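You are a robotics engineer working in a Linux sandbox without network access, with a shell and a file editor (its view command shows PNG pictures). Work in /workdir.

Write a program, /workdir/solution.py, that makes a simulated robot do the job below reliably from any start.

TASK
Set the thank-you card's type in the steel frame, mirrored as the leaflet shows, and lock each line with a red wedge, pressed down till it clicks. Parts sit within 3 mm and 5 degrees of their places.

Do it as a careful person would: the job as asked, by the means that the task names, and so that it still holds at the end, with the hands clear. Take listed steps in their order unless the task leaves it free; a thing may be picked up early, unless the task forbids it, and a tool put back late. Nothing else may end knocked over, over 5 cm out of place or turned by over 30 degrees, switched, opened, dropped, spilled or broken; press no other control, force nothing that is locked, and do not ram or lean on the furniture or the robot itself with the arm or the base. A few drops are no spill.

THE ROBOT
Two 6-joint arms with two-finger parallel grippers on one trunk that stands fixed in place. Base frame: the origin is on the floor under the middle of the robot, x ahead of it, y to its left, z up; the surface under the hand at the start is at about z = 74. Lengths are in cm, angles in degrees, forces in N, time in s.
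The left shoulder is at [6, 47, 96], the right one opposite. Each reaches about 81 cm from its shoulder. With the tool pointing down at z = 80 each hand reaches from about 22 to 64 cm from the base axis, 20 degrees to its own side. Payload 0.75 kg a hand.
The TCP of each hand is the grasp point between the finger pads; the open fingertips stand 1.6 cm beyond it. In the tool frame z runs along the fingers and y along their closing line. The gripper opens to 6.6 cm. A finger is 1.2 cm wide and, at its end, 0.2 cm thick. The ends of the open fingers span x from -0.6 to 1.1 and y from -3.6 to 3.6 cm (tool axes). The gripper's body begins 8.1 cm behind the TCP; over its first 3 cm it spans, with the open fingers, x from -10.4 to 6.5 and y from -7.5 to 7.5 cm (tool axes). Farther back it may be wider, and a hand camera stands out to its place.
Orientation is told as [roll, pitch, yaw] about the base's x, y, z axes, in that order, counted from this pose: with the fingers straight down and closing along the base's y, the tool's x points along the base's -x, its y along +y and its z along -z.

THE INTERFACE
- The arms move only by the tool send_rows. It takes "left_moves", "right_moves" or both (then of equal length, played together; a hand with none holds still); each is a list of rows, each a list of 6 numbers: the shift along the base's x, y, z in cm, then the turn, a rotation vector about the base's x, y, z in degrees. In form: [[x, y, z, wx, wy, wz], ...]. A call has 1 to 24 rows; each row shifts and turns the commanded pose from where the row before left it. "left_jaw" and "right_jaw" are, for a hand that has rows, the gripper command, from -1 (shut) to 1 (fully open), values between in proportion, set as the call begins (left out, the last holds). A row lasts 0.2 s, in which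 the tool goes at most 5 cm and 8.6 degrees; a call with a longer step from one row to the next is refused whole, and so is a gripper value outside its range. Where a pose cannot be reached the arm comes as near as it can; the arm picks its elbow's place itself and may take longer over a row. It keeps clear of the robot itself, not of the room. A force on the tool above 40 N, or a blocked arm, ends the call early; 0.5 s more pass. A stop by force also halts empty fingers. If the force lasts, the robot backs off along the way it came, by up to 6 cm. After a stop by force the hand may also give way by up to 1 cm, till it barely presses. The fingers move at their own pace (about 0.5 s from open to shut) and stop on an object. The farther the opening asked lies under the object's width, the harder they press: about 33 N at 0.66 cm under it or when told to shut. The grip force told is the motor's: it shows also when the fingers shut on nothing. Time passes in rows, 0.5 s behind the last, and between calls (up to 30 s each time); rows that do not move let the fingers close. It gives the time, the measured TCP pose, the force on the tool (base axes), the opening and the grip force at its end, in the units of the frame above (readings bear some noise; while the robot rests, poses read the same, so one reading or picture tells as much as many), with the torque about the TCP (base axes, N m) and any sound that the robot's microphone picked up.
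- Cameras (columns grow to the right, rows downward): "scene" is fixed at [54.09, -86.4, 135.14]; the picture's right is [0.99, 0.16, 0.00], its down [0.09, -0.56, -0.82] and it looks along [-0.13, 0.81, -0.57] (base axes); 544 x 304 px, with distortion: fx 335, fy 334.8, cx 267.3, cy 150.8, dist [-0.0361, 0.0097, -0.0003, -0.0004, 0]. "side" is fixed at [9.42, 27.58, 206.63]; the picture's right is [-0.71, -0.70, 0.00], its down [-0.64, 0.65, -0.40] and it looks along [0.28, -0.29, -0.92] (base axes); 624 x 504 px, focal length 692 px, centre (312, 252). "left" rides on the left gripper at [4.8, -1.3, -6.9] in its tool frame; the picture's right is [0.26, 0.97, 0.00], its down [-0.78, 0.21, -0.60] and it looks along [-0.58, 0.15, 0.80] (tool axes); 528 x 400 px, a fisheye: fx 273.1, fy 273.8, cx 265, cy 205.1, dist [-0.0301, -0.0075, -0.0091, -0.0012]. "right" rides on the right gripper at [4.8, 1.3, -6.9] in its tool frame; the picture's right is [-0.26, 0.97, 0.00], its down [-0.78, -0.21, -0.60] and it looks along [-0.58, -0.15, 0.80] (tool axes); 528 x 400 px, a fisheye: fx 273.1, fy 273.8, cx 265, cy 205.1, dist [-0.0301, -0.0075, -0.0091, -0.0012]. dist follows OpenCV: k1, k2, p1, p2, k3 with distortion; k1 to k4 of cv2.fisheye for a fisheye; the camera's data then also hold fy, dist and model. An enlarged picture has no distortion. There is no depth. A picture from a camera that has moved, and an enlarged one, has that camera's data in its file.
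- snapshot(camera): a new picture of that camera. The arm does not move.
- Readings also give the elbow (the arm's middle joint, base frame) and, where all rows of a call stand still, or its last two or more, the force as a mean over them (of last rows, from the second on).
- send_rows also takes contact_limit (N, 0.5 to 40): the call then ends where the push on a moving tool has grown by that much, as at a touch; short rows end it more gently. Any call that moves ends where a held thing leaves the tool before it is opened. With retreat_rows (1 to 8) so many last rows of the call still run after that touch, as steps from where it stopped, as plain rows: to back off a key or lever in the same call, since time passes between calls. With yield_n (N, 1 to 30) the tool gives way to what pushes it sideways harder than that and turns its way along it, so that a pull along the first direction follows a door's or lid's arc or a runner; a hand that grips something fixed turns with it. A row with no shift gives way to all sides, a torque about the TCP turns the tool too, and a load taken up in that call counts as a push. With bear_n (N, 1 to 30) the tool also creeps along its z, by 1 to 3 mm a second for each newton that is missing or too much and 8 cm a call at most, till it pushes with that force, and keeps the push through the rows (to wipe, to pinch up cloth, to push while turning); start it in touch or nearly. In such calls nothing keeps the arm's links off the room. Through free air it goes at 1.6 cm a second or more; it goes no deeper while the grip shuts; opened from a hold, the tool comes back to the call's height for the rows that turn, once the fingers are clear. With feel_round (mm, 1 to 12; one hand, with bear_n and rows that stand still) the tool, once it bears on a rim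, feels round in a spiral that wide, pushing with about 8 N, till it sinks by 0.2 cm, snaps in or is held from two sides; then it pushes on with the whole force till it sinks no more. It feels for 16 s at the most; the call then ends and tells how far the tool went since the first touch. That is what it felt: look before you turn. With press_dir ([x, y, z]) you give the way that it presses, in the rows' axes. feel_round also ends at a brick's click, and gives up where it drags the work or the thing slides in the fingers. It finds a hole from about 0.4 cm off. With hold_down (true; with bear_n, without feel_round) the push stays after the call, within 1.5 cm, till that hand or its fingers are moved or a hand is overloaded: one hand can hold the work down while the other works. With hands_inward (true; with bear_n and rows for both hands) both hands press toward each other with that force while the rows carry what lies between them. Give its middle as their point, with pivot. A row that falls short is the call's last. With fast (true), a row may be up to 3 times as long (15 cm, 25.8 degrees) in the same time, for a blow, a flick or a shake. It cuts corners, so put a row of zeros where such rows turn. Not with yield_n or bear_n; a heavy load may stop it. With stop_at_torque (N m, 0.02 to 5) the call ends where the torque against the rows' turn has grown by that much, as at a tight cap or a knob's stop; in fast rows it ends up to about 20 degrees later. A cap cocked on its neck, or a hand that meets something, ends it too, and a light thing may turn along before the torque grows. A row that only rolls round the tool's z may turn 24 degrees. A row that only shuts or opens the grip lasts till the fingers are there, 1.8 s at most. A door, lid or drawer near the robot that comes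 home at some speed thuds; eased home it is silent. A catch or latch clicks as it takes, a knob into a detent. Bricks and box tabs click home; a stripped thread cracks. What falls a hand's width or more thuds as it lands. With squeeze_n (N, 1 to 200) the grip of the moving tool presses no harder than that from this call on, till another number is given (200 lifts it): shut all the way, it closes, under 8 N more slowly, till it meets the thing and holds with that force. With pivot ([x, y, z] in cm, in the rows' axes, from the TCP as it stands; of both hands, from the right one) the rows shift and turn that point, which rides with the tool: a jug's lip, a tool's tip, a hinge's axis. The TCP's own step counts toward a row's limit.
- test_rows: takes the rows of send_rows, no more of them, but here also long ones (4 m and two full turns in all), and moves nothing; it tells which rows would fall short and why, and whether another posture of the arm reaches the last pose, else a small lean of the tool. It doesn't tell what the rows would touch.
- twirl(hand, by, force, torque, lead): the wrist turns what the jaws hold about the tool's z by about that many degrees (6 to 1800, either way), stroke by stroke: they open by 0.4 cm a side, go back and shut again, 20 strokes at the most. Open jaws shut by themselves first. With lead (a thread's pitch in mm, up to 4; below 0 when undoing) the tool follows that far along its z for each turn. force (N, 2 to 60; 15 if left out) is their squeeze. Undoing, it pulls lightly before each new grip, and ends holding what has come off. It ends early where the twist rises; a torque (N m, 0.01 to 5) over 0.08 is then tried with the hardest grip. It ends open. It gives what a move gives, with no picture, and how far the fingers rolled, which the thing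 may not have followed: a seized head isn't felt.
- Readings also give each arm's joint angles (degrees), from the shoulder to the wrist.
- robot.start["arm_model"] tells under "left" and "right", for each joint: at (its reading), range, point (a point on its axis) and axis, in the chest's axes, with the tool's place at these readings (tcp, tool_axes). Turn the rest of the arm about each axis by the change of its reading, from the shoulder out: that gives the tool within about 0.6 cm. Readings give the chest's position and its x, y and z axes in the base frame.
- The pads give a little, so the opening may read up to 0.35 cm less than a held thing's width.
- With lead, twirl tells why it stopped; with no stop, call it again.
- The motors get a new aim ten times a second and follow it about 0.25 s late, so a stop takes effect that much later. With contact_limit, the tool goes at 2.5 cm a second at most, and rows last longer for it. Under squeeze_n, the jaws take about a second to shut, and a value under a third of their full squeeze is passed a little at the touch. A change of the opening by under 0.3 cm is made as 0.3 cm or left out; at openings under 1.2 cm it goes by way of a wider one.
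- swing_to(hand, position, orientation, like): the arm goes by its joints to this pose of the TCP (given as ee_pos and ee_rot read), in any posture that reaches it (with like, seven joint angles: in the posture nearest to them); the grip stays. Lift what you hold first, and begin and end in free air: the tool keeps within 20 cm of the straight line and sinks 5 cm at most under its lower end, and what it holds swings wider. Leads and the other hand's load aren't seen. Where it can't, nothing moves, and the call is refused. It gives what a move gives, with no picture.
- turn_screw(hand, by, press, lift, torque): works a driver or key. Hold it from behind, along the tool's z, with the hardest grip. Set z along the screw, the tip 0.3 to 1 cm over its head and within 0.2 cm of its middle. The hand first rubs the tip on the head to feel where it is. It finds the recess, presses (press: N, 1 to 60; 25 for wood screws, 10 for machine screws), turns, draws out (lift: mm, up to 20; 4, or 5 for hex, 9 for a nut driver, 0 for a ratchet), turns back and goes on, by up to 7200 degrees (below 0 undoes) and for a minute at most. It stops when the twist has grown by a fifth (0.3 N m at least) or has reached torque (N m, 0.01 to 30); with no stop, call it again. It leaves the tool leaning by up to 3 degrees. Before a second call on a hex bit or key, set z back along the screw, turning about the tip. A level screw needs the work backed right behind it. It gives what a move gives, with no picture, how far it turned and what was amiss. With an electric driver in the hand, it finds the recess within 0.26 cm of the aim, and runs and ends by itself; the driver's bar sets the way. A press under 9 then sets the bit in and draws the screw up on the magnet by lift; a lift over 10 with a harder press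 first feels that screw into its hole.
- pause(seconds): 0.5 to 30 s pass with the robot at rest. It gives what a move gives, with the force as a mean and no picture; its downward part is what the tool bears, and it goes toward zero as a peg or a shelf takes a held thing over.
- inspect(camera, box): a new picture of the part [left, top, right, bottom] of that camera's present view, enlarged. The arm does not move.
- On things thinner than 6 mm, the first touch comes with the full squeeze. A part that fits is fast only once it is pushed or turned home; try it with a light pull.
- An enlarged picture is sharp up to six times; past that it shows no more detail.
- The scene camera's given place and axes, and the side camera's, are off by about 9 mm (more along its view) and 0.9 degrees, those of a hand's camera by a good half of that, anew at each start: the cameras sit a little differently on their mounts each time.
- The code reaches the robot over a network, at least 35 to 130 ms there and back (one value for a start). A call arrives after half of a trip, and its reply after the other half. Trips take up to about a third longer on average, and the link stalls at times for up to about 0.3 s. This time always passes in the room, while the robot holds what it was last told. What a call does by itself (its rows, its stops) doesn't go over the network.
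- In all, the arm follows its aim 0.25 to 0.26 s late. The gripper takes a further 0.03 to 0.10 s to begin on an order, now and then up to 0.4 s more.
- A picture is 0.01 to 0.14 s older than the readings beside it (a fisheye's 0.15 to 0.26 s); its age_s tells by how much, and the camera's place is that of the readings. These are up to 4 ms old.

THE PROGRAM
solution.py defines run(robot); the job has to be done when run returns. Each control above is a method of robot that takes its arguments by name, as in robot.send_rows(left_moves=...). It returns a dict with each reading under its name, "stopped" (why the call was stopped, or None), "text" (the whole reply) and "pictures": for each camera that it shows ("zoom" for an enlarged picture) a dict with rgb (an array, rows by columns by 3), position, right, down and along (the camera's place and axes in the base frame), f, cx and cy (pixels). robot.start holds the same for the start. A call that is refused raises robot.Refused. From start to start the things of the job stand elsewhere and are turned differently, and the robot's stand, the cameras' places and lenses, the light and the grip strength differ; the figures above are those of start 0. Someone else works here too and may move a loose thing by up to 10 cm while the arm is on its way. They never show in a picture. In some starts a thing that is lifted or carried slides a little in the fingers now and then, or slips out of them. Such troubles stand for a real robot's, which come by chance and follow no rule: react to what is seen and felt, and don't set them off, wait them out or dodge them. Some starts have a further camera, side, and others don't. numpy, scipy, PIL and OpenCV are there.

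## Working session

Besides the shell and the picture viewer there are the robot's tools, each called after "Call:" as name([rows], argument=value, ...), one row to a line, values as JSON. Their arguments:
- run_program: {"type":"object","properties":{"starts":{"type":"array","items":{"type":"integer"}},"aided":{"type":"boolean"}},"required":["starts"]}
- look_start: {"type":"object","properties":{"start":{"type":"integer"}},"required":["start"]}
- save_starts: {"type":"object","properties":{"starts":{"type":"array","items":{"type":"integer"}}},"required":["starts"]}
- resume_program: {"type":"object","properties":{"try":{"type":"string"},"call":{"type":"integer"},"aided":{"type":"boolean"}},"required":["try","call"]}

Start 0 reads:
time: 0.0
left_ee_pos: [34.87, 5.34, 102.12]
left_ee_rot: [1.1, 0.8, -0.3]
left_contact_force: [1.0, -1.7, 1.0]
left_wrist_torque: [0.04, -0.01, -0.03]
left_gripper_width: 6.6
left_gripper_force: 0.0
left_joint angles: [55.2, 33.4, 0.0, 48.3, 0.1, 99.7, 54.9]
left_elbow: [18.31, 29.41, 117.81]
right_ee_pos: [34.96, -22.84, 103.31]
right_ee_rot: [-0.6, 0.9, 0.1]
right_contact_force: [1.5, -0.3, 0.5]
right_wrist_torque: [-0.02, 0.03, -0.04]
right_gripper_width: 6.6
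right_gripper_force: 0.0
right_joint angles: [39.8, 4.3, 0.0, 89.9, 0.1, 86.9, 39.7]
right_elbow: [12.3, -41.8, 125.51]
chest position: [0.01, 0.01, 96.01]
chest axes: [[1.0, 0.0, 0.0], [0.0, 1.0, 0.0], [0.0, 0.0, 1.0]]
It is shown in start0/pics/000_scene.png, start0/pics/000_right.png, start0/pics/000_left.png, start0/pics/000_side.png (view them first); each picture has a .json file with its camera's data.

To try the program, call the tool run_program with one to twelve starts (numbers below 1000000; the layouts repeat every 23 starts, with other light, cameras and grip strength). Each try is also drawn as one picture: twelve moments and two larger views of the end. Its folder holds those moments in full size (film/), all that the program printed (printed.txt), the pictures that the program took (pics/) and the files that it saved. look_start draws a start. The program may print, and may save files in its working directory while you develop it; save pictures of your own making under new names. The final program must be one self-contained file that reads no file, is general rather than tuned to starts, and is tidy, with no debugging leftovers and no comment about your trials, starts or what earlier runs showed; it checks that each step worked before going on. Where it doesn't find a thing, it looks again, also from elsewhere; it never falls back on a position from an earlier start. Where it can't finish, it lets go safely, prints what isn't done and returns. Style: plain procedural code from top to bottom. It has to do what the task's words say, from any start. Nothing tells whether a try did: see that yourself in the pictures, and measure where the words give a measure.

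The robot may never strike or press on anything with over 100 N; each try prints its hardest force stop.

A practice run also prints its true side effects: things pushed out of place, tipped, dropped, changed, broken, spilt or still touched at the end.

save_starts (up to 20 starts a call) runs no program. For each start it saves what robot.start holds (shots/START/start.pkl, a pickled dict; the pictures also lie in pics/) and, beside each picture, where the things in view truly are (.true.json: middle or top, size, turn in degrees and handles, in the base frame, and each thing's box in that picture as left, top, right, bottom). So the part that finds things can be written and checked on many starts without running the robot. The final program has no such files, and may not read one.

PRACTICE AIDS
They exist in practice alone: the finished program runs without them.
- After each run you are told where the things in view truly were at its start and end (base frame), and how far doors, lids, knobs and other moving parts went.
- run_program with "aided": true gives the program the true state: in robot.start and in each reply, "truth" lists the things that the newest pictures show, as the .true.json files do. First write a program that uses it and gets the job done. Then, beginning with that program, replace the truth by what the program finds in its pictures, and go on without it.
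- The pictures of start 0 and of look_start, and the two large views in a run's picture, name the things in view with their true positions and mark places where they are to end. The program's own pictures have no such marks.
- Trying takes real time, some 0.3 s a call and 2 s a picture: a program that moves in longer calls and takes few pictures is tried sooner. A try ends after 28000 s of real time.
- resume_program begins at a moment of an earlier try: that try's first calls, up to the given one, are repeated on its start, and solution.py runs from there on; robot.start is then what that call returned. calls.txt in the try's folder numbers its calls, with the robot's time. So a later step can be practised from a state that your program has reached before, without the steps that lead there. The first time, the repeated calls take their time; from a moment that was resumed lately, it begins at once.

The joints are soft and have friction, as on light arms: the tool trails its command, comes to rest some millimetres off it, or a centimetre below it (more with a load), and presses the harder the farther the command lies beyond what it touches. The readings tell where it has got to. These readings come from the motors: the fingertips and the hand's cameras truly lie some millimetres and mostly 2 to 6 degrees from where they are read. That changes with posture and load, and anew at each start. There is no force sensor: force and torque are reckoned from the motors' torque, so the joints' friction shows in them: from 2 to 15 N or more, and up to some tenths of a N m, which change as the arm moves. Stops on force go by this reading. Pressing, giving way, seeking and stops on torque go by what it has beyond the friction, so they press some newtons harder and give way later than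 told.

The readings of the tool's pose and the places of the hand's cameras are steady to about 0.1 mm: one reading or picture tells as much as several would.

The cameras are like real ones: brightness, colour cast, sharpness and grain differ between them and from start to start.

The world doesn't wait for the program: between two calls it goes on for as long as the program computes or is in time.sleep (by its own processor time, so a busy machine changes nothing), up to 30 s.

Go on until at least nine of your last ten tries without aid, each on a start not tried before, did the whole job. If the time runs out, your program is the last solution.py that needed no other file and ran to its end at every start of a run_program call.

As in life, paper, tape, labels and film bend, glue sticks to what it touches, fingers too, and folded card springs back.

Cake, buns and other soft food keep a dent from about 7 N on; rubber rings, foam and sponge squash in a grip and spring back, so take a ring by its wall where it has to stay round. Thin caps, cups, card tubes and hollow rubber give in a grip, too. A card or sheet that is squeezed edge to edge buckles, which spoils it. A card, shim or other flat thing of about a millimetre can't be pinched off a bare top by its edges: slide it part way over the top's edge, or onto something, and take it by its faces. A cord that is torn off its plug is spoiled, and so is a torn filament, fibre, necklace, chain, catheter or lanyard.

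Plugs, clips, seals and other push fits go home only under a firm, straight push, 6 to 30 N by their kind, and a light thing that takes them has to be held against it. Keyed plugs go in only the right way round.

```bash
cd /workdir; ls -laR . | head -60; cat start0/pics/*.json; nproc; free -g; python3 -V; pip list 2>/dev/null
```

```text
.:
total 16
drwxr-xr-x  4 agent agent 4096 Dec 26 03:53 .
drwxr-xr-x 22 root  root  4096 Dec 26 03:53 ..
drwxr-xr-x  2 agent agent 4096 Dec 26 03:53 pics
drwxr-xr-x  3 agent agent 4096 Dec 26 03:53 start0

./pics:
total 8
drwxr-xr-x 2 agent agent 4096 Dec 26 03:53 .
drwxr-xr-x 4 agent agent 4096 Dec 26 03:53 ..

./start0:
total 12
drwxr-xr-x 3 agent agent 4096 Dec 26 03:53 .
drwxr-xr-x 4 agent agent 4096 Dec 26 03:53 ..
drwxr-xr-x 2 agent agent 4096 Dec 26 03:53 pics

./start0/pics:
total 1324
drwxr-xr-x 2 agent agent   4096 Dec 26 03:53 .
drwxr-xr-x 3 agent agent   4096 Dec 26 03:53 ..
-rw-r--r-- 1 agent agent    273 Jan  1  1970 000_left.json
-rw-r--r-- 1 agent agent 325324 Jan  1  1970 000_left.png
-rw-r--r-- 1 agent agent    277 Jan  1  1970 000_right.json
-rw-r--r-- 1 agent agent 289649 Jan  1  1970 000_right.png
-rw-r--r-- 1 agent agent    271 Jan  1  1970 000_scene.json
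-rw-r--r-- 1 agent agent 226828 Jan  1  1970 000_scene.png
-rw-r--r-- 1 agent agent    196 Jan  1  1970 000_side.json
-rw-r--r-- 1 agent agent 480075 Jan  1  1970 000_side.png
{"position": [30.28, 3.91, 109.08], "right": [-0.2509, 0.9678, 0.0214], "down": [0.7856, 0.1905, 0.5888], "along": [0.5657, 0.1645, -0.808], "f": 273.1, "cx": 265.0, "cy": 205.1, "fy": 273.8, "dist": [-0.0301, -0.0075, -0.0091, -0.0012], "model": "fisheye", "age_s": 0.239}{"position": [30.31, -21.58, 110.27], "right": [0.254, 0.9671, -0.0156], "down": [0.7854, -0.1968, 0.5869], "along": [0.5645, -0.1613, -0.8095], "f": 273.1, "cx": 265.0, "cy": 205.1, "fy": 273.8, "dist": [-0.0301, -0.0075, -0.0091, -0.0012], "model": "fisheye", "age_s": 0.191}{"position": [54.09, -86.4, 135.14], "right": [0.9877, 0.1567, 0.0], "down": [0.0888, -0.56, -0.8237], "along": [-0.129, 0.8135, -0.567], "f": 335.0, "cx": 267.3, "cy": 150.8, "fy": 334.8, "dist": [-0.0361, 0.0097, -0.0003, -0.0004, 0], "model": "radial", "age_s": 0.084}{"position": [9.42, 27.58, 206.63], "right": [-0.7107, -0.7035, 0.0], "down": [-0.6437, 0.6504, -0.4033], "along": [0.2837, -0.2866, -0.9151], "f": 692.4, "cx": 312.0, "cy": 252.0, "age_s": 0.095}2
               total        used        free      shared  buff/cache   available
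Mem:               3           0           3           0           0           3
Swap:              0           0           0
Python 3.13.15
```

View /workdir/start0/pics/000_scene.png

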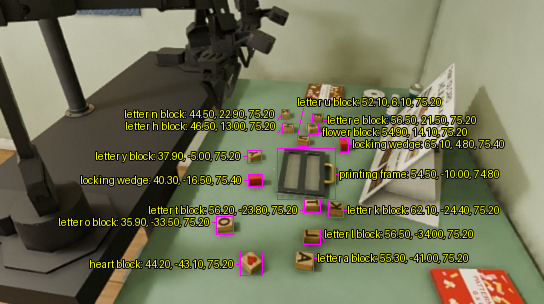

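View /workdir/start0/pics/000_right.png

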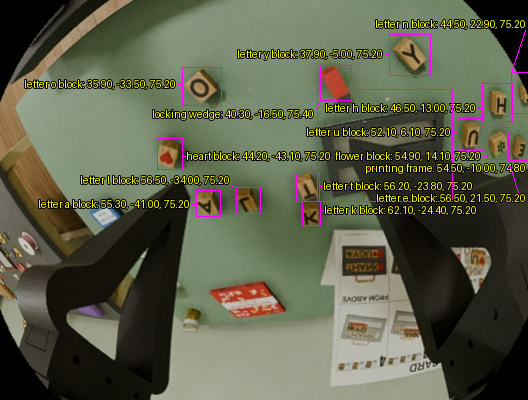

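View /workdir/start0/pics/000_left.png

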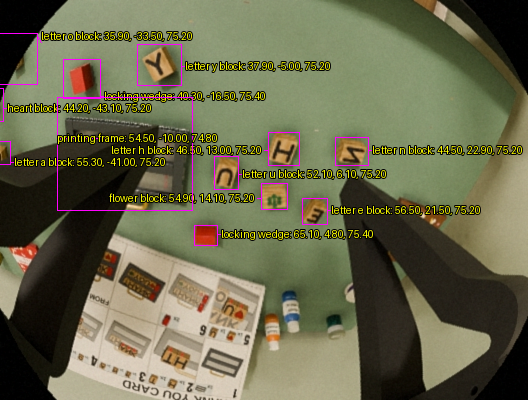

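View /workdir/start0/pics/000_side.png

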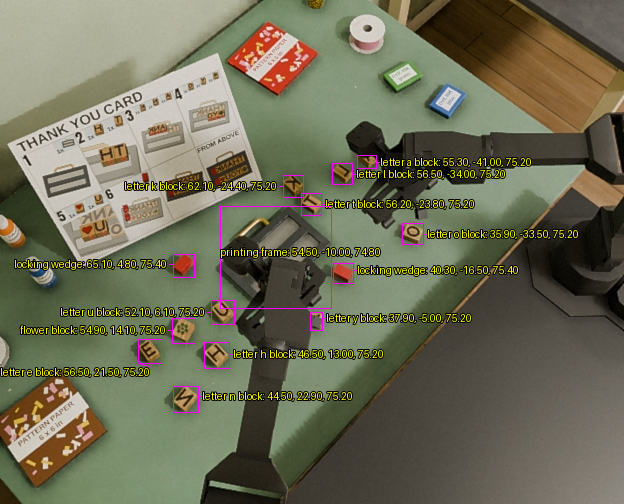

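Call:
save_starts(starts=[0,1,2,3,4,5,6,7,8,9,10,11])

```text
shots/0: start.pkl, pics/000_scene.true.json, pics/000_right.true.json, pics/000_left.true.json, pics/000_side.true.json
shots/1: start.pkl, pics/000_scene.true.json, pics/000_right.true.json, pics/000_left.true.json, pics/000_side.true.json
shots/2: start.pkl, pics/000_scene.true.json, pics/000_right.true.json, pics/000_left.true.json, pics/000_side.true.json
shots/3: start.pkl, pics/000_scene.true.json, pics/000_right.true.json, pics/000_left.true.json, pics/000_side.true.json
shots/4: start.pkl, pics/000_scene.true.json, pics/000_right.true.json, pics/000_left.true.json, pics/000_side.true.json
shots/5: start.pkl, pics/000_scene.true.json, pics/000_right.true.json, pics/000_left.true.json, pics/000_side.true.json
shots/6: start.pkl, pics/000_scene.true.json, pics/000_right.true.json, pics/000_left.true.json, pics/000_side.true.json
shots/7: start.pkl, pics/000_scene.true.json, pics/000_right.true.json, pics/000_left.true.json, pics/000_side.true.json
shots/8: start.pkl, pics/000_scene.true.json, pics/000_right.true.json, pics/000_left.true.json, pics/000_side.true.json
shots/9: start.pkl, pics/000_scene.true.json, pics/000_right.true.json, pics/000_left.true.json, pics/000_side.true.json
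shots/10: start.pkl, pics/000_scene.true.json, pics/000_right.true.json, pics/000_left.true.json, pics/000_side.true.json
shots/11: start.pkl, pics/000_scene.true.json, pics/000_right.true.json, pics/000_left.true.json, pics/000_side.true.json
```

Call:
look_start(start=1)

```text
time: 0.0
left_ee_pos: [34.73, 6.13, 98.9]
left_ee_rot: [1.1, 0.7, -0.3]
left_contact_force: [1.5, -1.4, -0.2]
left_wrist_torque: [-0.02, -0.01, 0.0]
left_gripper_width: 6.59
left_gripper_force: 0.1
left_joint angles: [54.9, 30.7, 0.0, 59.1, 0.0, 91.6, 54.6]
left_elbow: [17.72, 30.3, 118.8]
right_ee_pos: [36.5, -20.23, 101.25]
right_ee_rot: [-0.8, 0.9, 0.3]
right_contact_force: [-0.6, 0.4, 0.7]
right_wrist_torque: [0.03, 0.05, 0.0]
right_gripper_width: 6.59
right_gripper_force: 0.1
right_joint angles: [41.3, 10.2, 0.0, 86.0, 0.0, 85.0, 40.9]
right_elbow: [14.4, -39.58, 124.49]
chest position: [-0.01, -0.02, 95.98]
chest axes: [[1.0, 0.0, 0.0], [0.0, 1.0, 0.0], [0.0, 0.0, 1.0]]
pictures: runs/002_start1/pics/000_scene.png, runs/002_start1/pics/000_right.png, runs/002_start1/pics/000_left.png, runs/002_start1/pics/000_side.png
```

View /workdir/runs/002_start1/pics/000_scene.png

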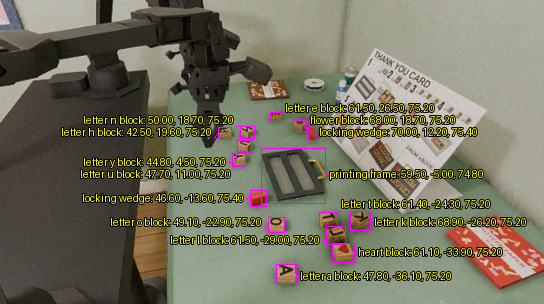

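View /workdir/runs/002_start1/pics/000_side.png

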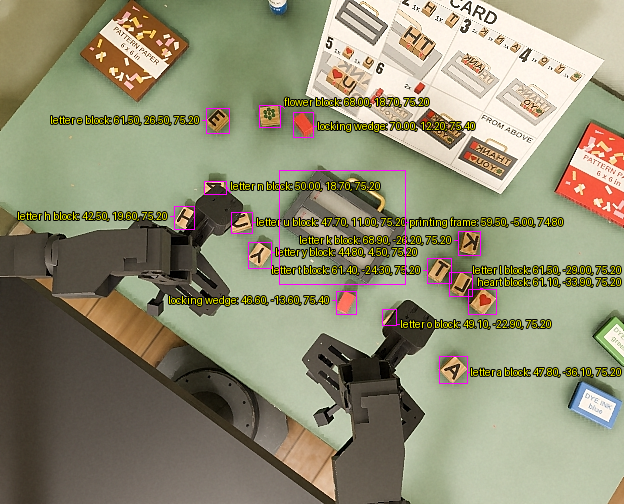

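```bash
cd /workdir; cat > solution.py <<'E'
import numpy as np
def run(robot):
    robot.inspect(camera="side", box=[0,50,270,270])
    robot.inspect(camera="side", box=[20,140,140,260])
    robot.inspect(camera="side", box=[130,110,270,230])
    robot.inspect(camera="side", box=[60,70,190,190])
    robot.inspect(camera="side", box=[130,60,250,180])
    robot.inspect(camera="scene", box=[260,130,360,215])
    robot.inspect(camera="left", box=[50,220,280,400])
    r=robot.inspect(camera="left", box=[50,30,230,220])
    print(r['text'])
    for k,p in r['pictures'].items(): print(k,{a:(b.shape if a=='rgb' else b) for a,b in p.items()})
E
```

```text
(no output)
```

Call:
run_program(starts=[0])

```text
start 0: the program ran to its end; ended at 0 s after 8 calls; force stops 0; side effects: none; picture: runs/003_start0/film.png
truly, at the start (base frame, cm): letter t block middle [56.2, -23.8, 75.2], turned -81.0 degrees; letter h block middle [46.5, 13.0, 75.2], turned 88.0 degrees; letter a block middle [55.3, -41.0, 75.2], turned -93.0 degrees; letter n block middle [44.5, 22.9, 75.2], turned 6.0 degrees; letter k block middle [62.1, -24.4, 75.2], turned -93.0 degrees; flower block middle [54.9, 14.1, 75.2], turned -161.0 degrees; letter y block middle [37.9, -5.0, 75.2], turned 125.0 degrees; letter o block middle [35.9, -33.5, 75.2], turned -69.0 degrees; letter u block middle [52.1, 6.1, 75.2], turned -94.0 degrees; heart block middle [44.2, -43.1, 75.2], turned -130.0 degrees; locking wedge middle [40.3, -16.5, 75.4], turned -75.0 degrees; locking wedge middle [65.1, 4.8, 75.4], turned 8.0 degrees; printing frame middle [54.5, -10.0, 74.8], turned -90.0 degrees; letter l block middle [56.5, -34.0, 75.2], turned -85.0 degrees; letter e block middle [56.5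, 21.5, 75.2], turned 82.0 degrees
truly, at the end (base frame, cm): letter t block middle [56.2, -23.8, 75.2], turned -81.0 degrees; letter h block middle [46.5, 13.0, 75.2], turned 88.0 degrees; letter a block middle [55.3, -41.0, 75.2], turned -93.0 degrees; letter n block middle [44.5, 22.9, 75.2], turned 6.0 degrees; letter k block middle [62.1, -24.4, 75.2], turned -93.0 degrees; flower block middle [54.9, 14.1, 75.2], turned -161.0 degrees; letter y block middle [37.9, -5.0, 75.2], turned 125.0 degrees; letter o block middle [35.9, -33.5, 75.2], turned -69.0 degrees; letter u block middle [52.1, 6.1, 75.2], turned -94.0 degrees; heart block middle [44.2, -43.1, 75.2], turned -130.0 degrees; locking wedge middle [40.3, -16.5, 75.4], turned -75.0 degrees; locking wedge middle [65.1, 4.8, 75.4], turned 8.0 degrees; printing frame middle [54.5, -10.0, 74.8], turned -90.0 degrees; letter l block middle [56.5, -34.0, 75.2], turned -85.0 degrees; letter e block middle [56.5, 21.5, 75.2], turned 82.0 degrees
1.45 times; it has an f, cx and cy of its own
zoom {'position': array([ 30.25,   3.87, 109.09]), 'right': array([-0.2505,  0.9679,  0.0205]), 'down': array([0.7871, 0.1913, 0.5863]), 'along': array([ 0.5636,  0.163 , -0.8098]), 'f': 397.2, 'cx': 579.1, 'cy': 484.6, 'age_s': 0.212, 'rgb': (528, 528, 3)}
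```

Call:
save_starts(starts=[12,13,14,15,16,17,18,19,20,21,22])

```text
shots/12: start.pkl, pics/000_scene.true.json, pics/000_right.true.json, pics/000_left.true.json, pics/000_side.true.json
shots/13: start.pkl, pics/000_scene.true.json, pics/000_right.true.json, pics/000_left.true.json, pics/000_side.true.json
shots/14: start.pkl, pics/000_scene.true.json, pics/000_right.true.json, pics/000_left.true.json, pics/000_side.true.json
shots/15: start.pkl, pics/000_scene.true.json, pics/000_right.true.json, pics/000_left.true.json, pics/000_side.true.json
shots/16: start.pkl, pics/000_scene.true.json, pics/000_right.true.json, pics/000_left.true.json, pics/000_side.true.json
shots/17: start.pkl, pics/000_scene.true.json, pics/000_right.true.json, pics/000_left.true.json, pics/000_side.true.json
shots/18: start.pkl, pics/000_scene.true.json, pics/000_right.true.json, pics/000_left.true.json, pics/000_side.true.json
shots/19: start.pkl, pics/000_scene.true.json, pics/000_right.true.json, pics/000_left.true.json, pics/000_side.true.json
shots/20: start.pkl, pics/000_scene.true.json, pics/000_right.true.json, pics/000_left.true.json, pics/000_side.true.json
shots/21: start.pkl, pics/000_scene.true.json, pics/000_right.true.json, pics/000_left.true.json, pics/000_side.true.json
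shots/22: start.pkl, pics/000_scene.true.json, pics/000_right.true.json, pics/000_left.true.json, pics/000_side.true.json
```

```bash
cd /workdir; ls -R runs/003_start0; cat runs/003_start0/printed.txt; cat runs/003_start0/calls.txt
```

```text
runs/003_start0:
calls.txt
film
film.png
pics
printed.txt
solution.py

runs/003_start0/film:
00_0s.png
01_0s.png
02_0s.png
03_0s.png
04_0s.png
05_0s.png
06_0s.png
07_0s.png
08_0s.png
09_0s.png
10_0s.png
11_0s.png

runs/003_start0/pics:
000_left.json
000_left.png
000_right.json
000_right.png
000_scene.json
000_scene.png
000_side.json
000_side.png
001_zoom.json
001_zoom.png
002_zoom.json
002_zoom.png
003_zoom.json
003_zoom.png
004_zoom.json
004_zoom.png
005_zoom.json
005_zoom.png
006_zoom.json
006_zoom.png
007_zoom.json
007_zoom.png
008_zoom.json
008_zoom.png
1.45 times; it has an f, cx and cy of its own
zoom {'position': array([ 30.25,   3.87, 109.09]), 'right': array([-0.2505,  0.9679,  0.0205]), 'down': array([0.7871, 0.1913, 0.5863]), 'along': array([ 0.5636,  0.163 , -0.8098]), 'f': 397.2, 'cx': 579.1, 'cy': 484.6, 'age_s': 0.212, 'rgb': (528, 528, 3)}
1 0.1 s inspect
2 0.1 s inspect
3 0.2 s inspect
4 0.2 s inspect
5 0.3 s inspect
6 0.3 s inspect
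7 0.4 s inspect
8 0.4 s inspect
```

View /workdir/runs/003_start0/pics/001_zoom.png

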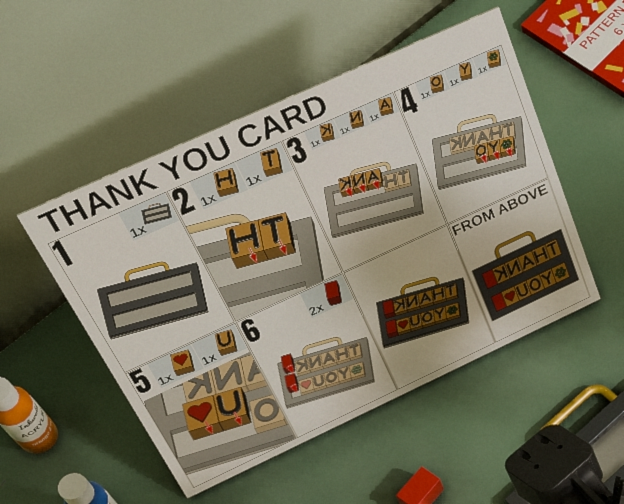

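View /workdir/runs/003_start0/pics/002_zoom.png

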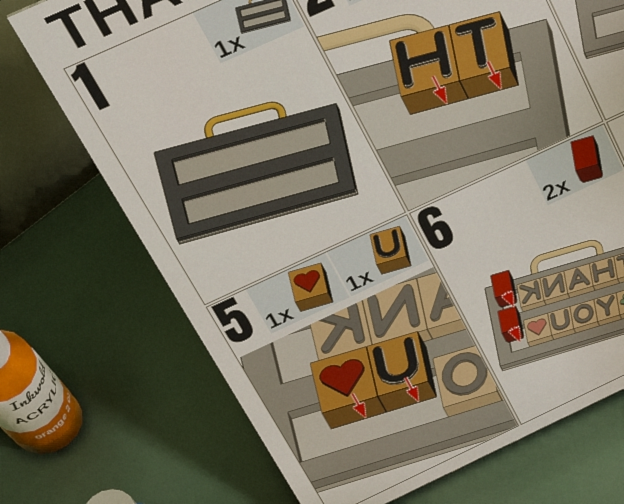

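View /workdir/runs/003_start0/pics/003_zoom.png

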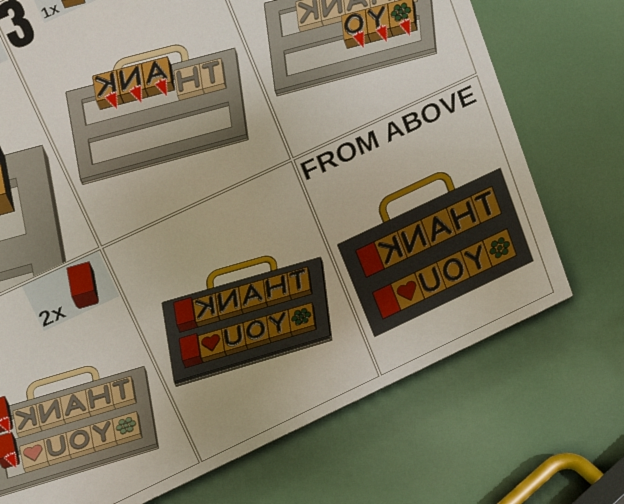

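View /workdir/runs/003_start0/pics/006_zoom.png

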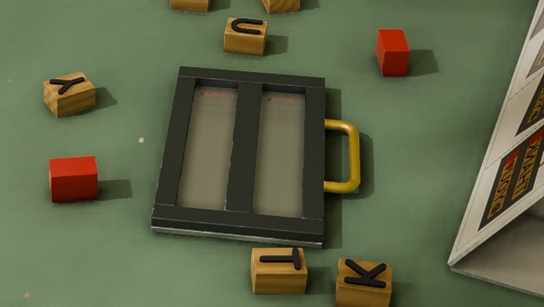

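View /workdir/runs/003_start0/film.png

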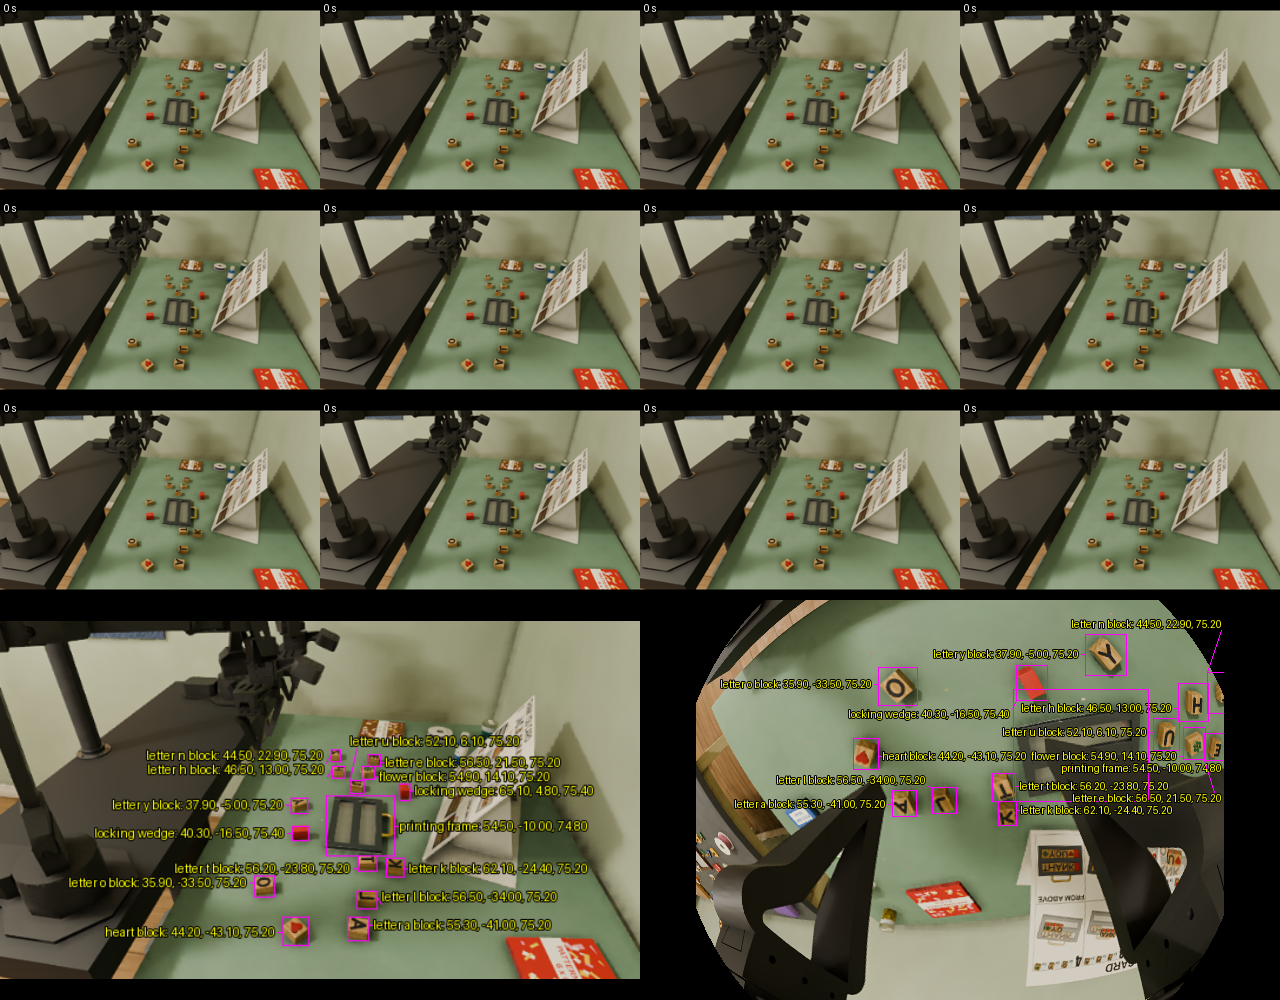

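```bash
cd /workdir; mkdir -p dev; cat > dev/lay.py <<'E'
import json,glob,pickle,numpy as np,cv2
ims=[];ims2=[]
for s in range(23):
    T={}
    for f in glob.glob(f'shots/{s}/pics/*.true.json'):
        for t in json.load(open(f))['things']:
            T[(t['name'],tuple(t['centre']))]=t
    st=pickle.load(open(f'shots/{s}/start.pkl','rb'))
    print(s,list(st['pictures']),st['left_ee_pos'],st['right_ee_pos'], st['pictures']['scene']['position'], st['pictures']['scene']['f'],st['pictures']['scene']['rgb'].shape,st['pictures']['left']['f'],st['pictures']['left']['rgb'].shape, st['arm_model']['left']['point'][1])
    print('   ',' | '.join(f"{t['name'].replace('letter ','').replace(' block','').replace('locking ','').replace('printing ','')} {t['centre'][0]:.0f},{t['centre'][1]:.0f},{t['yaw']:.0f}"+(f" tilt{t['tilt']}" if t['tilt'] else '') for t in sorted(T.values(),key=lambda t:t['name'])), set(tuple(t['foot_top_z']) for t in T.values()))
    ims.append(cv2.resize(st['pictures']['scene']['rgb'],(544,304)))
    if 'side' in st['pictures']: ims2.append(cv2.resize(st['pictures']['side']['rgb'],(520,420)))
ims.append(ims[0]*0)
for k in range(2):
    cv2.imwrite(f'dev/scenes{k}.png',np.vstack([np.hstack(ims[12*k+3*i:12*k+3*i+3]) for i in range(4)])[...,::-1])
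E
python3 dev/lay.py
```

```text
0 ['scene', 'right', 'left', 'side'] [34.87, 5.34, 102.12] [34.96, -22.84, 103.31] [ 54.09 -86.4  135.14] 335.0 (304, 544, 3) 273.1 (400, 528, 3) [6.0, 47.0, 0.0]
    flower 55,14,-161 | heart 44,-43,-130 | a 55,-41,-93 | e 56,22,82 | h 46,13,88 | k 62,-24,-93 | l 56,-34,-85 | n 44,23,6 | o 36,-34,-69 | t 56,-24,-81 | u 52,6,-94 | y 38,-5,125 | wedge 40,-16,-75 | wedge 65,5,8 | frame 54,-10,-90 {(74.0, 76.8), (74.0, 76.3), (74.0, 75.6)}
1 ['scene', 'right', 'left', 'side'] [34.73, 6.13, 98.9] [36.5, -20.23, 101.25] [ 33.65 -77.76 135.27] 346.2 (304, 544, 3) 273.1 (400, 528, 3) [6.0, 47.0, 0.0]
    flower 68,19,-137 | heart 61,-34,-94 | a 48,-36,-102 | e 62,26,82 | h 42,20,96 | k 69,-26,-71 | l 62,-29,-85 | n 50,19,32 | o 49,-23,-101 | t 61,-24,-89 | u 48,11,-127 | y 45,4,91 | wedge 47,-14,-83 | wedge 70,12,-20 | frame 60,-5,-90 {(74.0, 76.8), (74.0, 76.3), (74.0, 75.6)}
2 ['scene', 'right', 'left', 'side'] [27.79, 8.13, 106.24] [44.17, -26.81, 97.7] [ 45.64  57.66 147.01] 315.5 (304, 544, 3) 273.1 (400, 528, 3) [6.0, 47.0, 0.0]
    flower 63,11,-143 | heart 46,-30,-81 | ink case 52,-60,-82 | ink case 64,-58,-102 | a 61,-40,-95 | h 56,18,78 | k 64,-20,-100 | l 56,-29,-85 | n 47,26,-27 | o 38,-30,-98 | t 54,-20,-110 | u 48,13,-64 | y 38,4,126 | wedge 41,-23,-101 | wedge 62,18,26 | frame 54,-5,-90 {(74.0, 76.8), (74.0, 76.3), (74.0, 75.9), (74.0, 75.6)}
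3 ['scene', 'right', 'left', 'side'] [27.71, 8.55, 105.28] [37.45, -18.29, 99.21] [ 35.64  60.92 136.54] 380.1 (304, 544, 3) 273.1 (400, 528, 3) [6.0, 47.0, 0.0]
    flower 60,20,153 | heart 48,-28,-107 | a 66,-37,-92 | h 40,8,63 | k 64,-18,-102 | l 56,-29,-85 | n 52,18,-5 | o 42,-22,-108 | t 57,-20,-59 | u 60,13,-112 | y 47,12,100 | wedge 48,-20,-94 | wedge 66,14,-10 | frame 54,-5,-90 {(74.0, 76.8), (74.0, 76.3), (74.0, 75.6)}
4 ['scene', 'right', 'left', 'side'] [33.67, 10.75, 102.14] [36.45, -26.11, 99.99] [ 45.24  60.79 143.81] 337.1 (304, 544, 3) 273.1 (400, 528, 3) [6.0, 47.0, 0.0]
    flower 44,10,180 | heart 60,-39,-112 | ink case 52,-60,-82 | a 67,-28,-113 | e 56,26,82 | h 43,18,60 | k 68,-17,-118 | l 56,-29,-85 | n 56,20,-18 | o 49,-25,-53 | t 56,-23,-82 | u 56,13,-96 | y 42,2,74 | wedge 42,-23,-105 | wedge 62,16,-16 | frame 54,-5,-90 {(74.0, 76.8), (74.0, 76.3), (74.0, 75.9), (74.0, 75.6)}
5 ['scene', 'right', 'left', 'side'] [33.47, 11.25, 100.19] [31.01, -16.87, 106.35] [ 86.17  29.02 163.5 ] 282.7 (304, 544, 3) 273.1 (400, 528, 3) [6.0, 47.0, 0.0]
    flower 56,20,-151 | heart 43,-40,-135 | a 61,-40,-66 | e 56,26,82 | h 47,20,76 | k 67,-17,-112 | l 56,-29,-85 | n 49,27,-16 | o 38,-25,-118 | t 58,-21,-113 | u 57,9,-93 | y 43,11,104 | wedge 48,-20,-106 | wedge 66,9,17 | frame 54,-5,-90 {(74.0, 76.8), (74.0, 76.3), (74.0, 75.6)}
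6 ['scene', 'right', 'left', 'side'] [33.88, 10.0, 101.14] [35.61, -21.89, 106.88] [ 32.15  61.16 136.24] 356.0 (304, 544, 3) 273.1 (400, 528, 3) [6.0, 47.0, 0.0]
    flower 62,22,-173 | heart 53,-38,-69 | a 60,-37,-66 | e 56,26,82 | h 40,14,123 | k 62,-26,-89 | l 56,-29,-85 | n 54,17,11 | o 41,-28,-63 | t 52,-23,-55 | u 58,10,-87 | y 47,14,104 | wedge 39,-17,-71 | wedge 67,13,-1 | frame 54,-5,-90 {(74.0, 76.8), (74.0, 76.3), (74.0, 75.6)}
7 ['scene', 'right', 'left', 'side'] [32.54, 13.93, 100.67] [37.87, -17.35, 96.93] [5.000e-02 6.327e+01 1.809e+02] 399.9 (304, 544, 3) 273.1 (400, 528, 3) [6.0, 47.0, 0.0]
    flower 57,19,169 | heart 36,-32,-82 | a 61,-38,-66 | e 56,26,82 | h 43,6,87 | k 62,-25,-81 | l 56,-29,-85 | n 50,24,36 | o 50,-25,-91 | t 44,-22,-111 | u 57,13,-110 | y 47,15,109 | wedge 38,-14,-62 | wedge 63,15,-11 | frame 54,-5,-90 {(74.0, 76.8), (74.0, 76.3), (74.0, 75.6)}
8 ['scene', 'right', 'left', 'side'] [34.78, 6.05, 101.11] [38.42, -26.68, 97.1] [ 28.85  60.81 137.68] 377.4 (304, 544, 3) 273.1 (400, 528, 3) [6.0, 47.0, 0.0]
    flower 63,18,-169 | heart 45,-24,-87 | ink case 52,-60,-82 | a 58,-34,-84 | e 56,26,82 | h 37,8,79 | k 65,-19,-61 | l 56,-29,-85 | n 45,20,-26 | o 38,-17,-79 | t 55,-22,-119 | u 51,16,-61 | y 36,-1,121 | wedge 49,-18,-88 | wedge 68,8,7 | frame 54,-5,-90 {(74.0, 76.8), (74.0, 76.3), (74.0, 75.9), (74.0, 75.6)}
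9 ['scene', 'right', 'left', 'side'] [34.39, 7.98, 98.99] [30.83, -17.34, 105.14] [ 44.11  56.11 156.66] 304.9 (304, 544, 3) 273.1 (400, 528, 3) [6.0, 47.0, 0.0]
    flower 55,16,-159 | heart 52,-42,-90 | a 62,-42,-73 | e 56,22,82 | h 37,10,88 | k 62,-28,-63 | l 56,-34,-85 | n 47,25,12 | o 43,-36,-52 | t 49,-30,-74 | u 51,8,-75 | y 45,8,85 | wedge 48,-25,-84 | wedge 62,10,-9 | frame 54,-10,-90 {(74.0, 76.8), (74.0, 76.3), (74.0, 75.6)}
10 ['scene', 'right', 'left', 'side'] [33.99, 9.59, 98.6] [34.96, -22.81, 105.72] [ 74.58 -51.95 155.89] 295.2 (304, 544, 3) 273.1 (400, 528, 3) [6.0, 47.0, 0.0]
    flower 55,20,-151 | heart 45,-29,-107 | a 56,-40,-132 | e 56,26,82 | h 39,12,50 | k 63,-22,-100 | l 56,-29,-85 | n 48,21,-8 | o 43,-19,-88 | t 56,-19,-87 | u 58,11,-74 | y 50,11,89 | wedge 39,-11,-115 | wedge 67,11,3 | frame 54,-5,-90 {(74.0, 76.8), (74.0, 76.3), (74.0, 75.6)}
11 ['scene', 'right', 'left', 'side'] [28.59, 4.17, 105.02] [41.96, -32.81, 100.91] [ 45.84  49.37 158.03] 319.2 (304, 544, 3) 273.1 (400, 528, 3) [6.0, 47.0, 0.0]
    flower 63,22,163 | heart 50,-36,-79 | ink case 52,-60,-82 | ink case 64,-58,-102 | a 66,-39,-110 | h 57,18,83 | k 62,-23,-86 | l 56,-29,-85 | n 42,13,-23 | o 47,-27,-109 | t 55,-19,-64 | u 53,13,-105 | y 38,5,56 | wedge 44,-21,-89 | wedge 62,16,21 | frame 54,-5,-90 {(74.0, 76.8), (74.0, 76.3), (74.0, 75.6), (74.0, 75.9)}
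12 ['scene', 'right', 'left', 'side'] [34.13, 8.81, 98.15] [31.85, -15.26, 101.19] [ 40.94  65.94 138.02] 381.9 (304, 544, 3) 273.1 (400, 528, 3) [6.0, 47.0, 0.0]
    flower 60,16,-176 | heart 44,-33,-113 | a 69,-39,-106 | e 62,26,82 | h 42,9,100 | k 69,-18,-93 | l 62,-29,-85 | n 46,20,2 | o 50,-31,-98 | t 57,-22,-89 | u 57,9,-77 | y 48,14,90 | wedge 44,-19,-121 | wedge 67,13,26 | frame 60,-5,-90 {(74.0, 76.8), (74.0, 76.3), (74.0, 75.6)}
13 ['scene', 'right', 'left', 'side'] [32.74, 13.44, 99.91] [31.05, -16.93, 107.68] [ 24.58 -75.58 133.14] 388.0 (304, 544, 3) 273.1 (400, 528, 3) [6.0, 47.0, 0.0]
    flower 57,18,-161 | heart 38,-24,-99 | a 69,-30,-60 | e 56,26,82 | h 42,19,67 | k 62,-25,-83 | l 56,-29,-85 | n 49,28,6 | o 44,-26,-110 | t 69,-15,-115 | u 53,11,-123 | y 36,-1,83 | wedge 44,-19,-102 | wedge 64,13,-34 | frame 54,-5,-90 {(74.0, 76.8), (74.0, 76.3), (74.0, 75.6)}
14 ['scene', 'right', 'left', 'side'] [34.38, 7.97, 98.12] [36.08, -20.94, 98.22] [ 30.05  60.1  153.42] 299.1 (304, 544, 3) 273.1 (400, 528, 3) [6.0, 47.0, 0.0]
    flower 63,18,-179 | heart 58,-39,-85 | a 66,-31,-123 | e 56,26,82 | h 48,17,59 | k 70,-15,-113 | l 56,-29,-85 | n 50,31,34 | o 44,-27,-108 | t 60,-21,-72 | u 51,11,-121 | y 43,10,120 | wedge 51,-20,-94 | wedge 67,6,2 | frame 54,-5,-90 {(74.0, 76.8), (74.0, 76.3), (74.0, 75.6)}
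15 ['scene', 'right', 'left', 'side'] [35.1, 4.22, 102.88] [38.35, -30.75, 103.9] [ 52.8  -81.48 150.31] 302.7 (304, 544, 3) 273.1 (400, 528, 3) [6.0, 47.0, 0.0]
    flower 62,8,166 | heart 44,-34,-63 | a 56,-50,-118 | e 56,16,82 | h 36,-1,86 | k 63,-32,-82 | l 56,-39,-85 | n 38,11,32 | o 44,-41,-77 | t 54,-32,-51 | u 53,2,-104 | y 45,-0,98 | wedge 38,-20,-73 | wedge 63,1,-6 | frame 54,-15,-90 {(74.0, 76.8), (74.0, 76.3), (74.0, 75.6)}
16 ['scene', 'right', 'left', 'side'] [35.04, 4.03, 100.72] [34.49, -23.6, 107.55] [ 33.34  56.91 142.08] 320.8 (304, 544, 3) 273.1 (400, 528, 3) [6.0, 47.0, 0.0]
    flower 62,15,173 | heart 55,-46,-103 | a 62,-37,-106 | e 56,22,82 | h 37,8,81 | k 66,-17,-88 | l 56,-34,-85 | n 42,18,-3 | o 38,-21,-65 | t 62,-26,-107 | u 52,10,-131 | y 39,-2,57 | wedge 47,-25,-84 | wedge 62,9,-22 | frame 54,-10,-90 {(74.0, 76.8), (74.0, 76.3), (74.0, 75.6)}
17 ['scene', 'right', 'left', 'side'] [34.1, 9.27, 102.67] [31.76, -15.46, 105.11] [ 33.37  64.27 149.41] 347.6 (304, 544, 3) 273.1 (400, 528, 3) [6.0, 47.0, 0.0]
    flower 60,20,175 | heart 50,-32,-101 | a 74,-31,-107 | e 62,26,82 | h 46,17,79 | k 68,-19,-83 | l 62,-29,-85 | n 56,30,-17 | o 45,-23,-59 | t 60,-23,-77 | u 58,11,-63 | y 43,2,97 | wedge 43,-13,-114 | wedge 71,15,-31 | frame 60,-5,-90 {(74.0, 76.8), (74.0, 76.3), (74.0, 75.6)}
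18 ['scene', 'right', 'left', 'side'] [34.57, 7.2, 98.78] [30.29, -18.23, 107.25] [ 38.63 -75.81 144.7 ] 370.0 (304, 544, 3) 273.1 (400, 528, 3) [6.0, 47.0, 0.0]
    flower 55,19,175 | heart 47,-33,-131 | a 58,-38,-128 | e 56,26,82 | h 62,21,49 | k 66,-12,-77 | l 56,-29,-85 | n 39,15,-31 | o 41,-26,-83 | t 63,-20,-124 | u 47,12,-105 | y 42,-0,70 | wedge 44,-21,-79 | wedge 65,15,-3 | frame 54,-5,-90 {(74.0, 76.8), (74.0, 76.3), (74.0, 75.6)}
19 ['scene', 'right', 'left', 'side'] [33.35, 11.67, 103.19] [46.82, -31.0, 98.25] [ 23.36  61.49 135.44] 380.1 (304, 544, 3) 273.1 (400, 528, 3) [6.0, 47.0, 0.0]
    flower 56,18,-159 | heart 60,-38,-95 | ink case 52,-60,-82 | a 64,-32,-62 | e 56,26,82 | h 39,10,66 | k 63,-24,-58 | l 56,-29,-85 | n 47,21,20 | o 42,-30,-63 | t 57,-22,-104 | u 49,14,-53 | y 42,0,65 | wedge 46,-20,-88 | wedge 67,14,-9 | frame 54,-5,-90 {(74.0, 76.8), (74.0, 76.3), (74.0, 75.9), (74.0, 75.6)}
20 ['scene', 'right', 'left', 'side'] [33.98, 9.68, 103.85] [40.22, -24.17, 98.63] [ 79.11  31.31 157.69] 279.7 (304, 544, 3) 273.1 (400, 528, 3) [6.0, 47.0, 0.0]
    flower 62,16,-163 | heart 37,-40,-133 | a 70,-37,-88 | e 56,22,82 | h 41,16,65 | k 66,-18,-84 | l 56,-34,-85 | n 50,16,-20 | o 49,-32,-87 | t 49,-26,-101 | u 57,10,-89 | y 47,8,90 | wedge 40,-17,-100 | wedge 66,9,26 | frame 54,-10,-90 {(74.0, 76.8), (74.0, 76.3), (74.0, 75.6)}
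21 ['scene', 'right', 'left', 'side'] [35.05, 3.79, 99.57] [32.61, -30.13, 100.5] [ 43.01  44.5  161.64] 383.4 (304, 544, 3) 273.1 (400, 528, 3) [6.0, 47.0, 0.0]
    flower 65,13,-175 | heart 38,-40,-99 | a 57,-45,-106 | e 56,22,82 | h 42,4,104 | k 65,-26,-91 | l 56,-34,-85 | n 39,14,-32 | o 38,-34,-100 | t 56,-26,-97 | u 58,10,-110 | y 43,-4,102 | wedge 38,-22,-78 | wedge 65,4,28 | frame 54,-10,-90 {(74.0, 76.8), (74.0, 76.3), (74.0, 75.6)}
22 ['scene', 'right', 'left', 'side'] [38.81, 15.18, 94.79] [36.16, -20.74, 104.58] [ 22.72  59.25 186.93] 399.9 (304, 544, 3) 273.1 (400, 528, 3) [6.0, 47.0, 0.0]
    flower 58,21,-159 | heart 46,-24,-90 | a 62,-37,-65 | e 56,26,82 | h 38,6,113 | k 63,-27,-52 | l 56,-29,-85 | n 39,14,-29 | o 40,-23,-80 | t 54,-19,-97 | u 56,10,-88 | y 50,11,93 | wedge 37,-18,-103 | wedge 63,13,15 | paper pad 59,49,-95 | frame 54,-5,-90 {(74.0, 76.8), (74.0, 76.3), (74.0, 75.2), (74.0, 75.6)}
```

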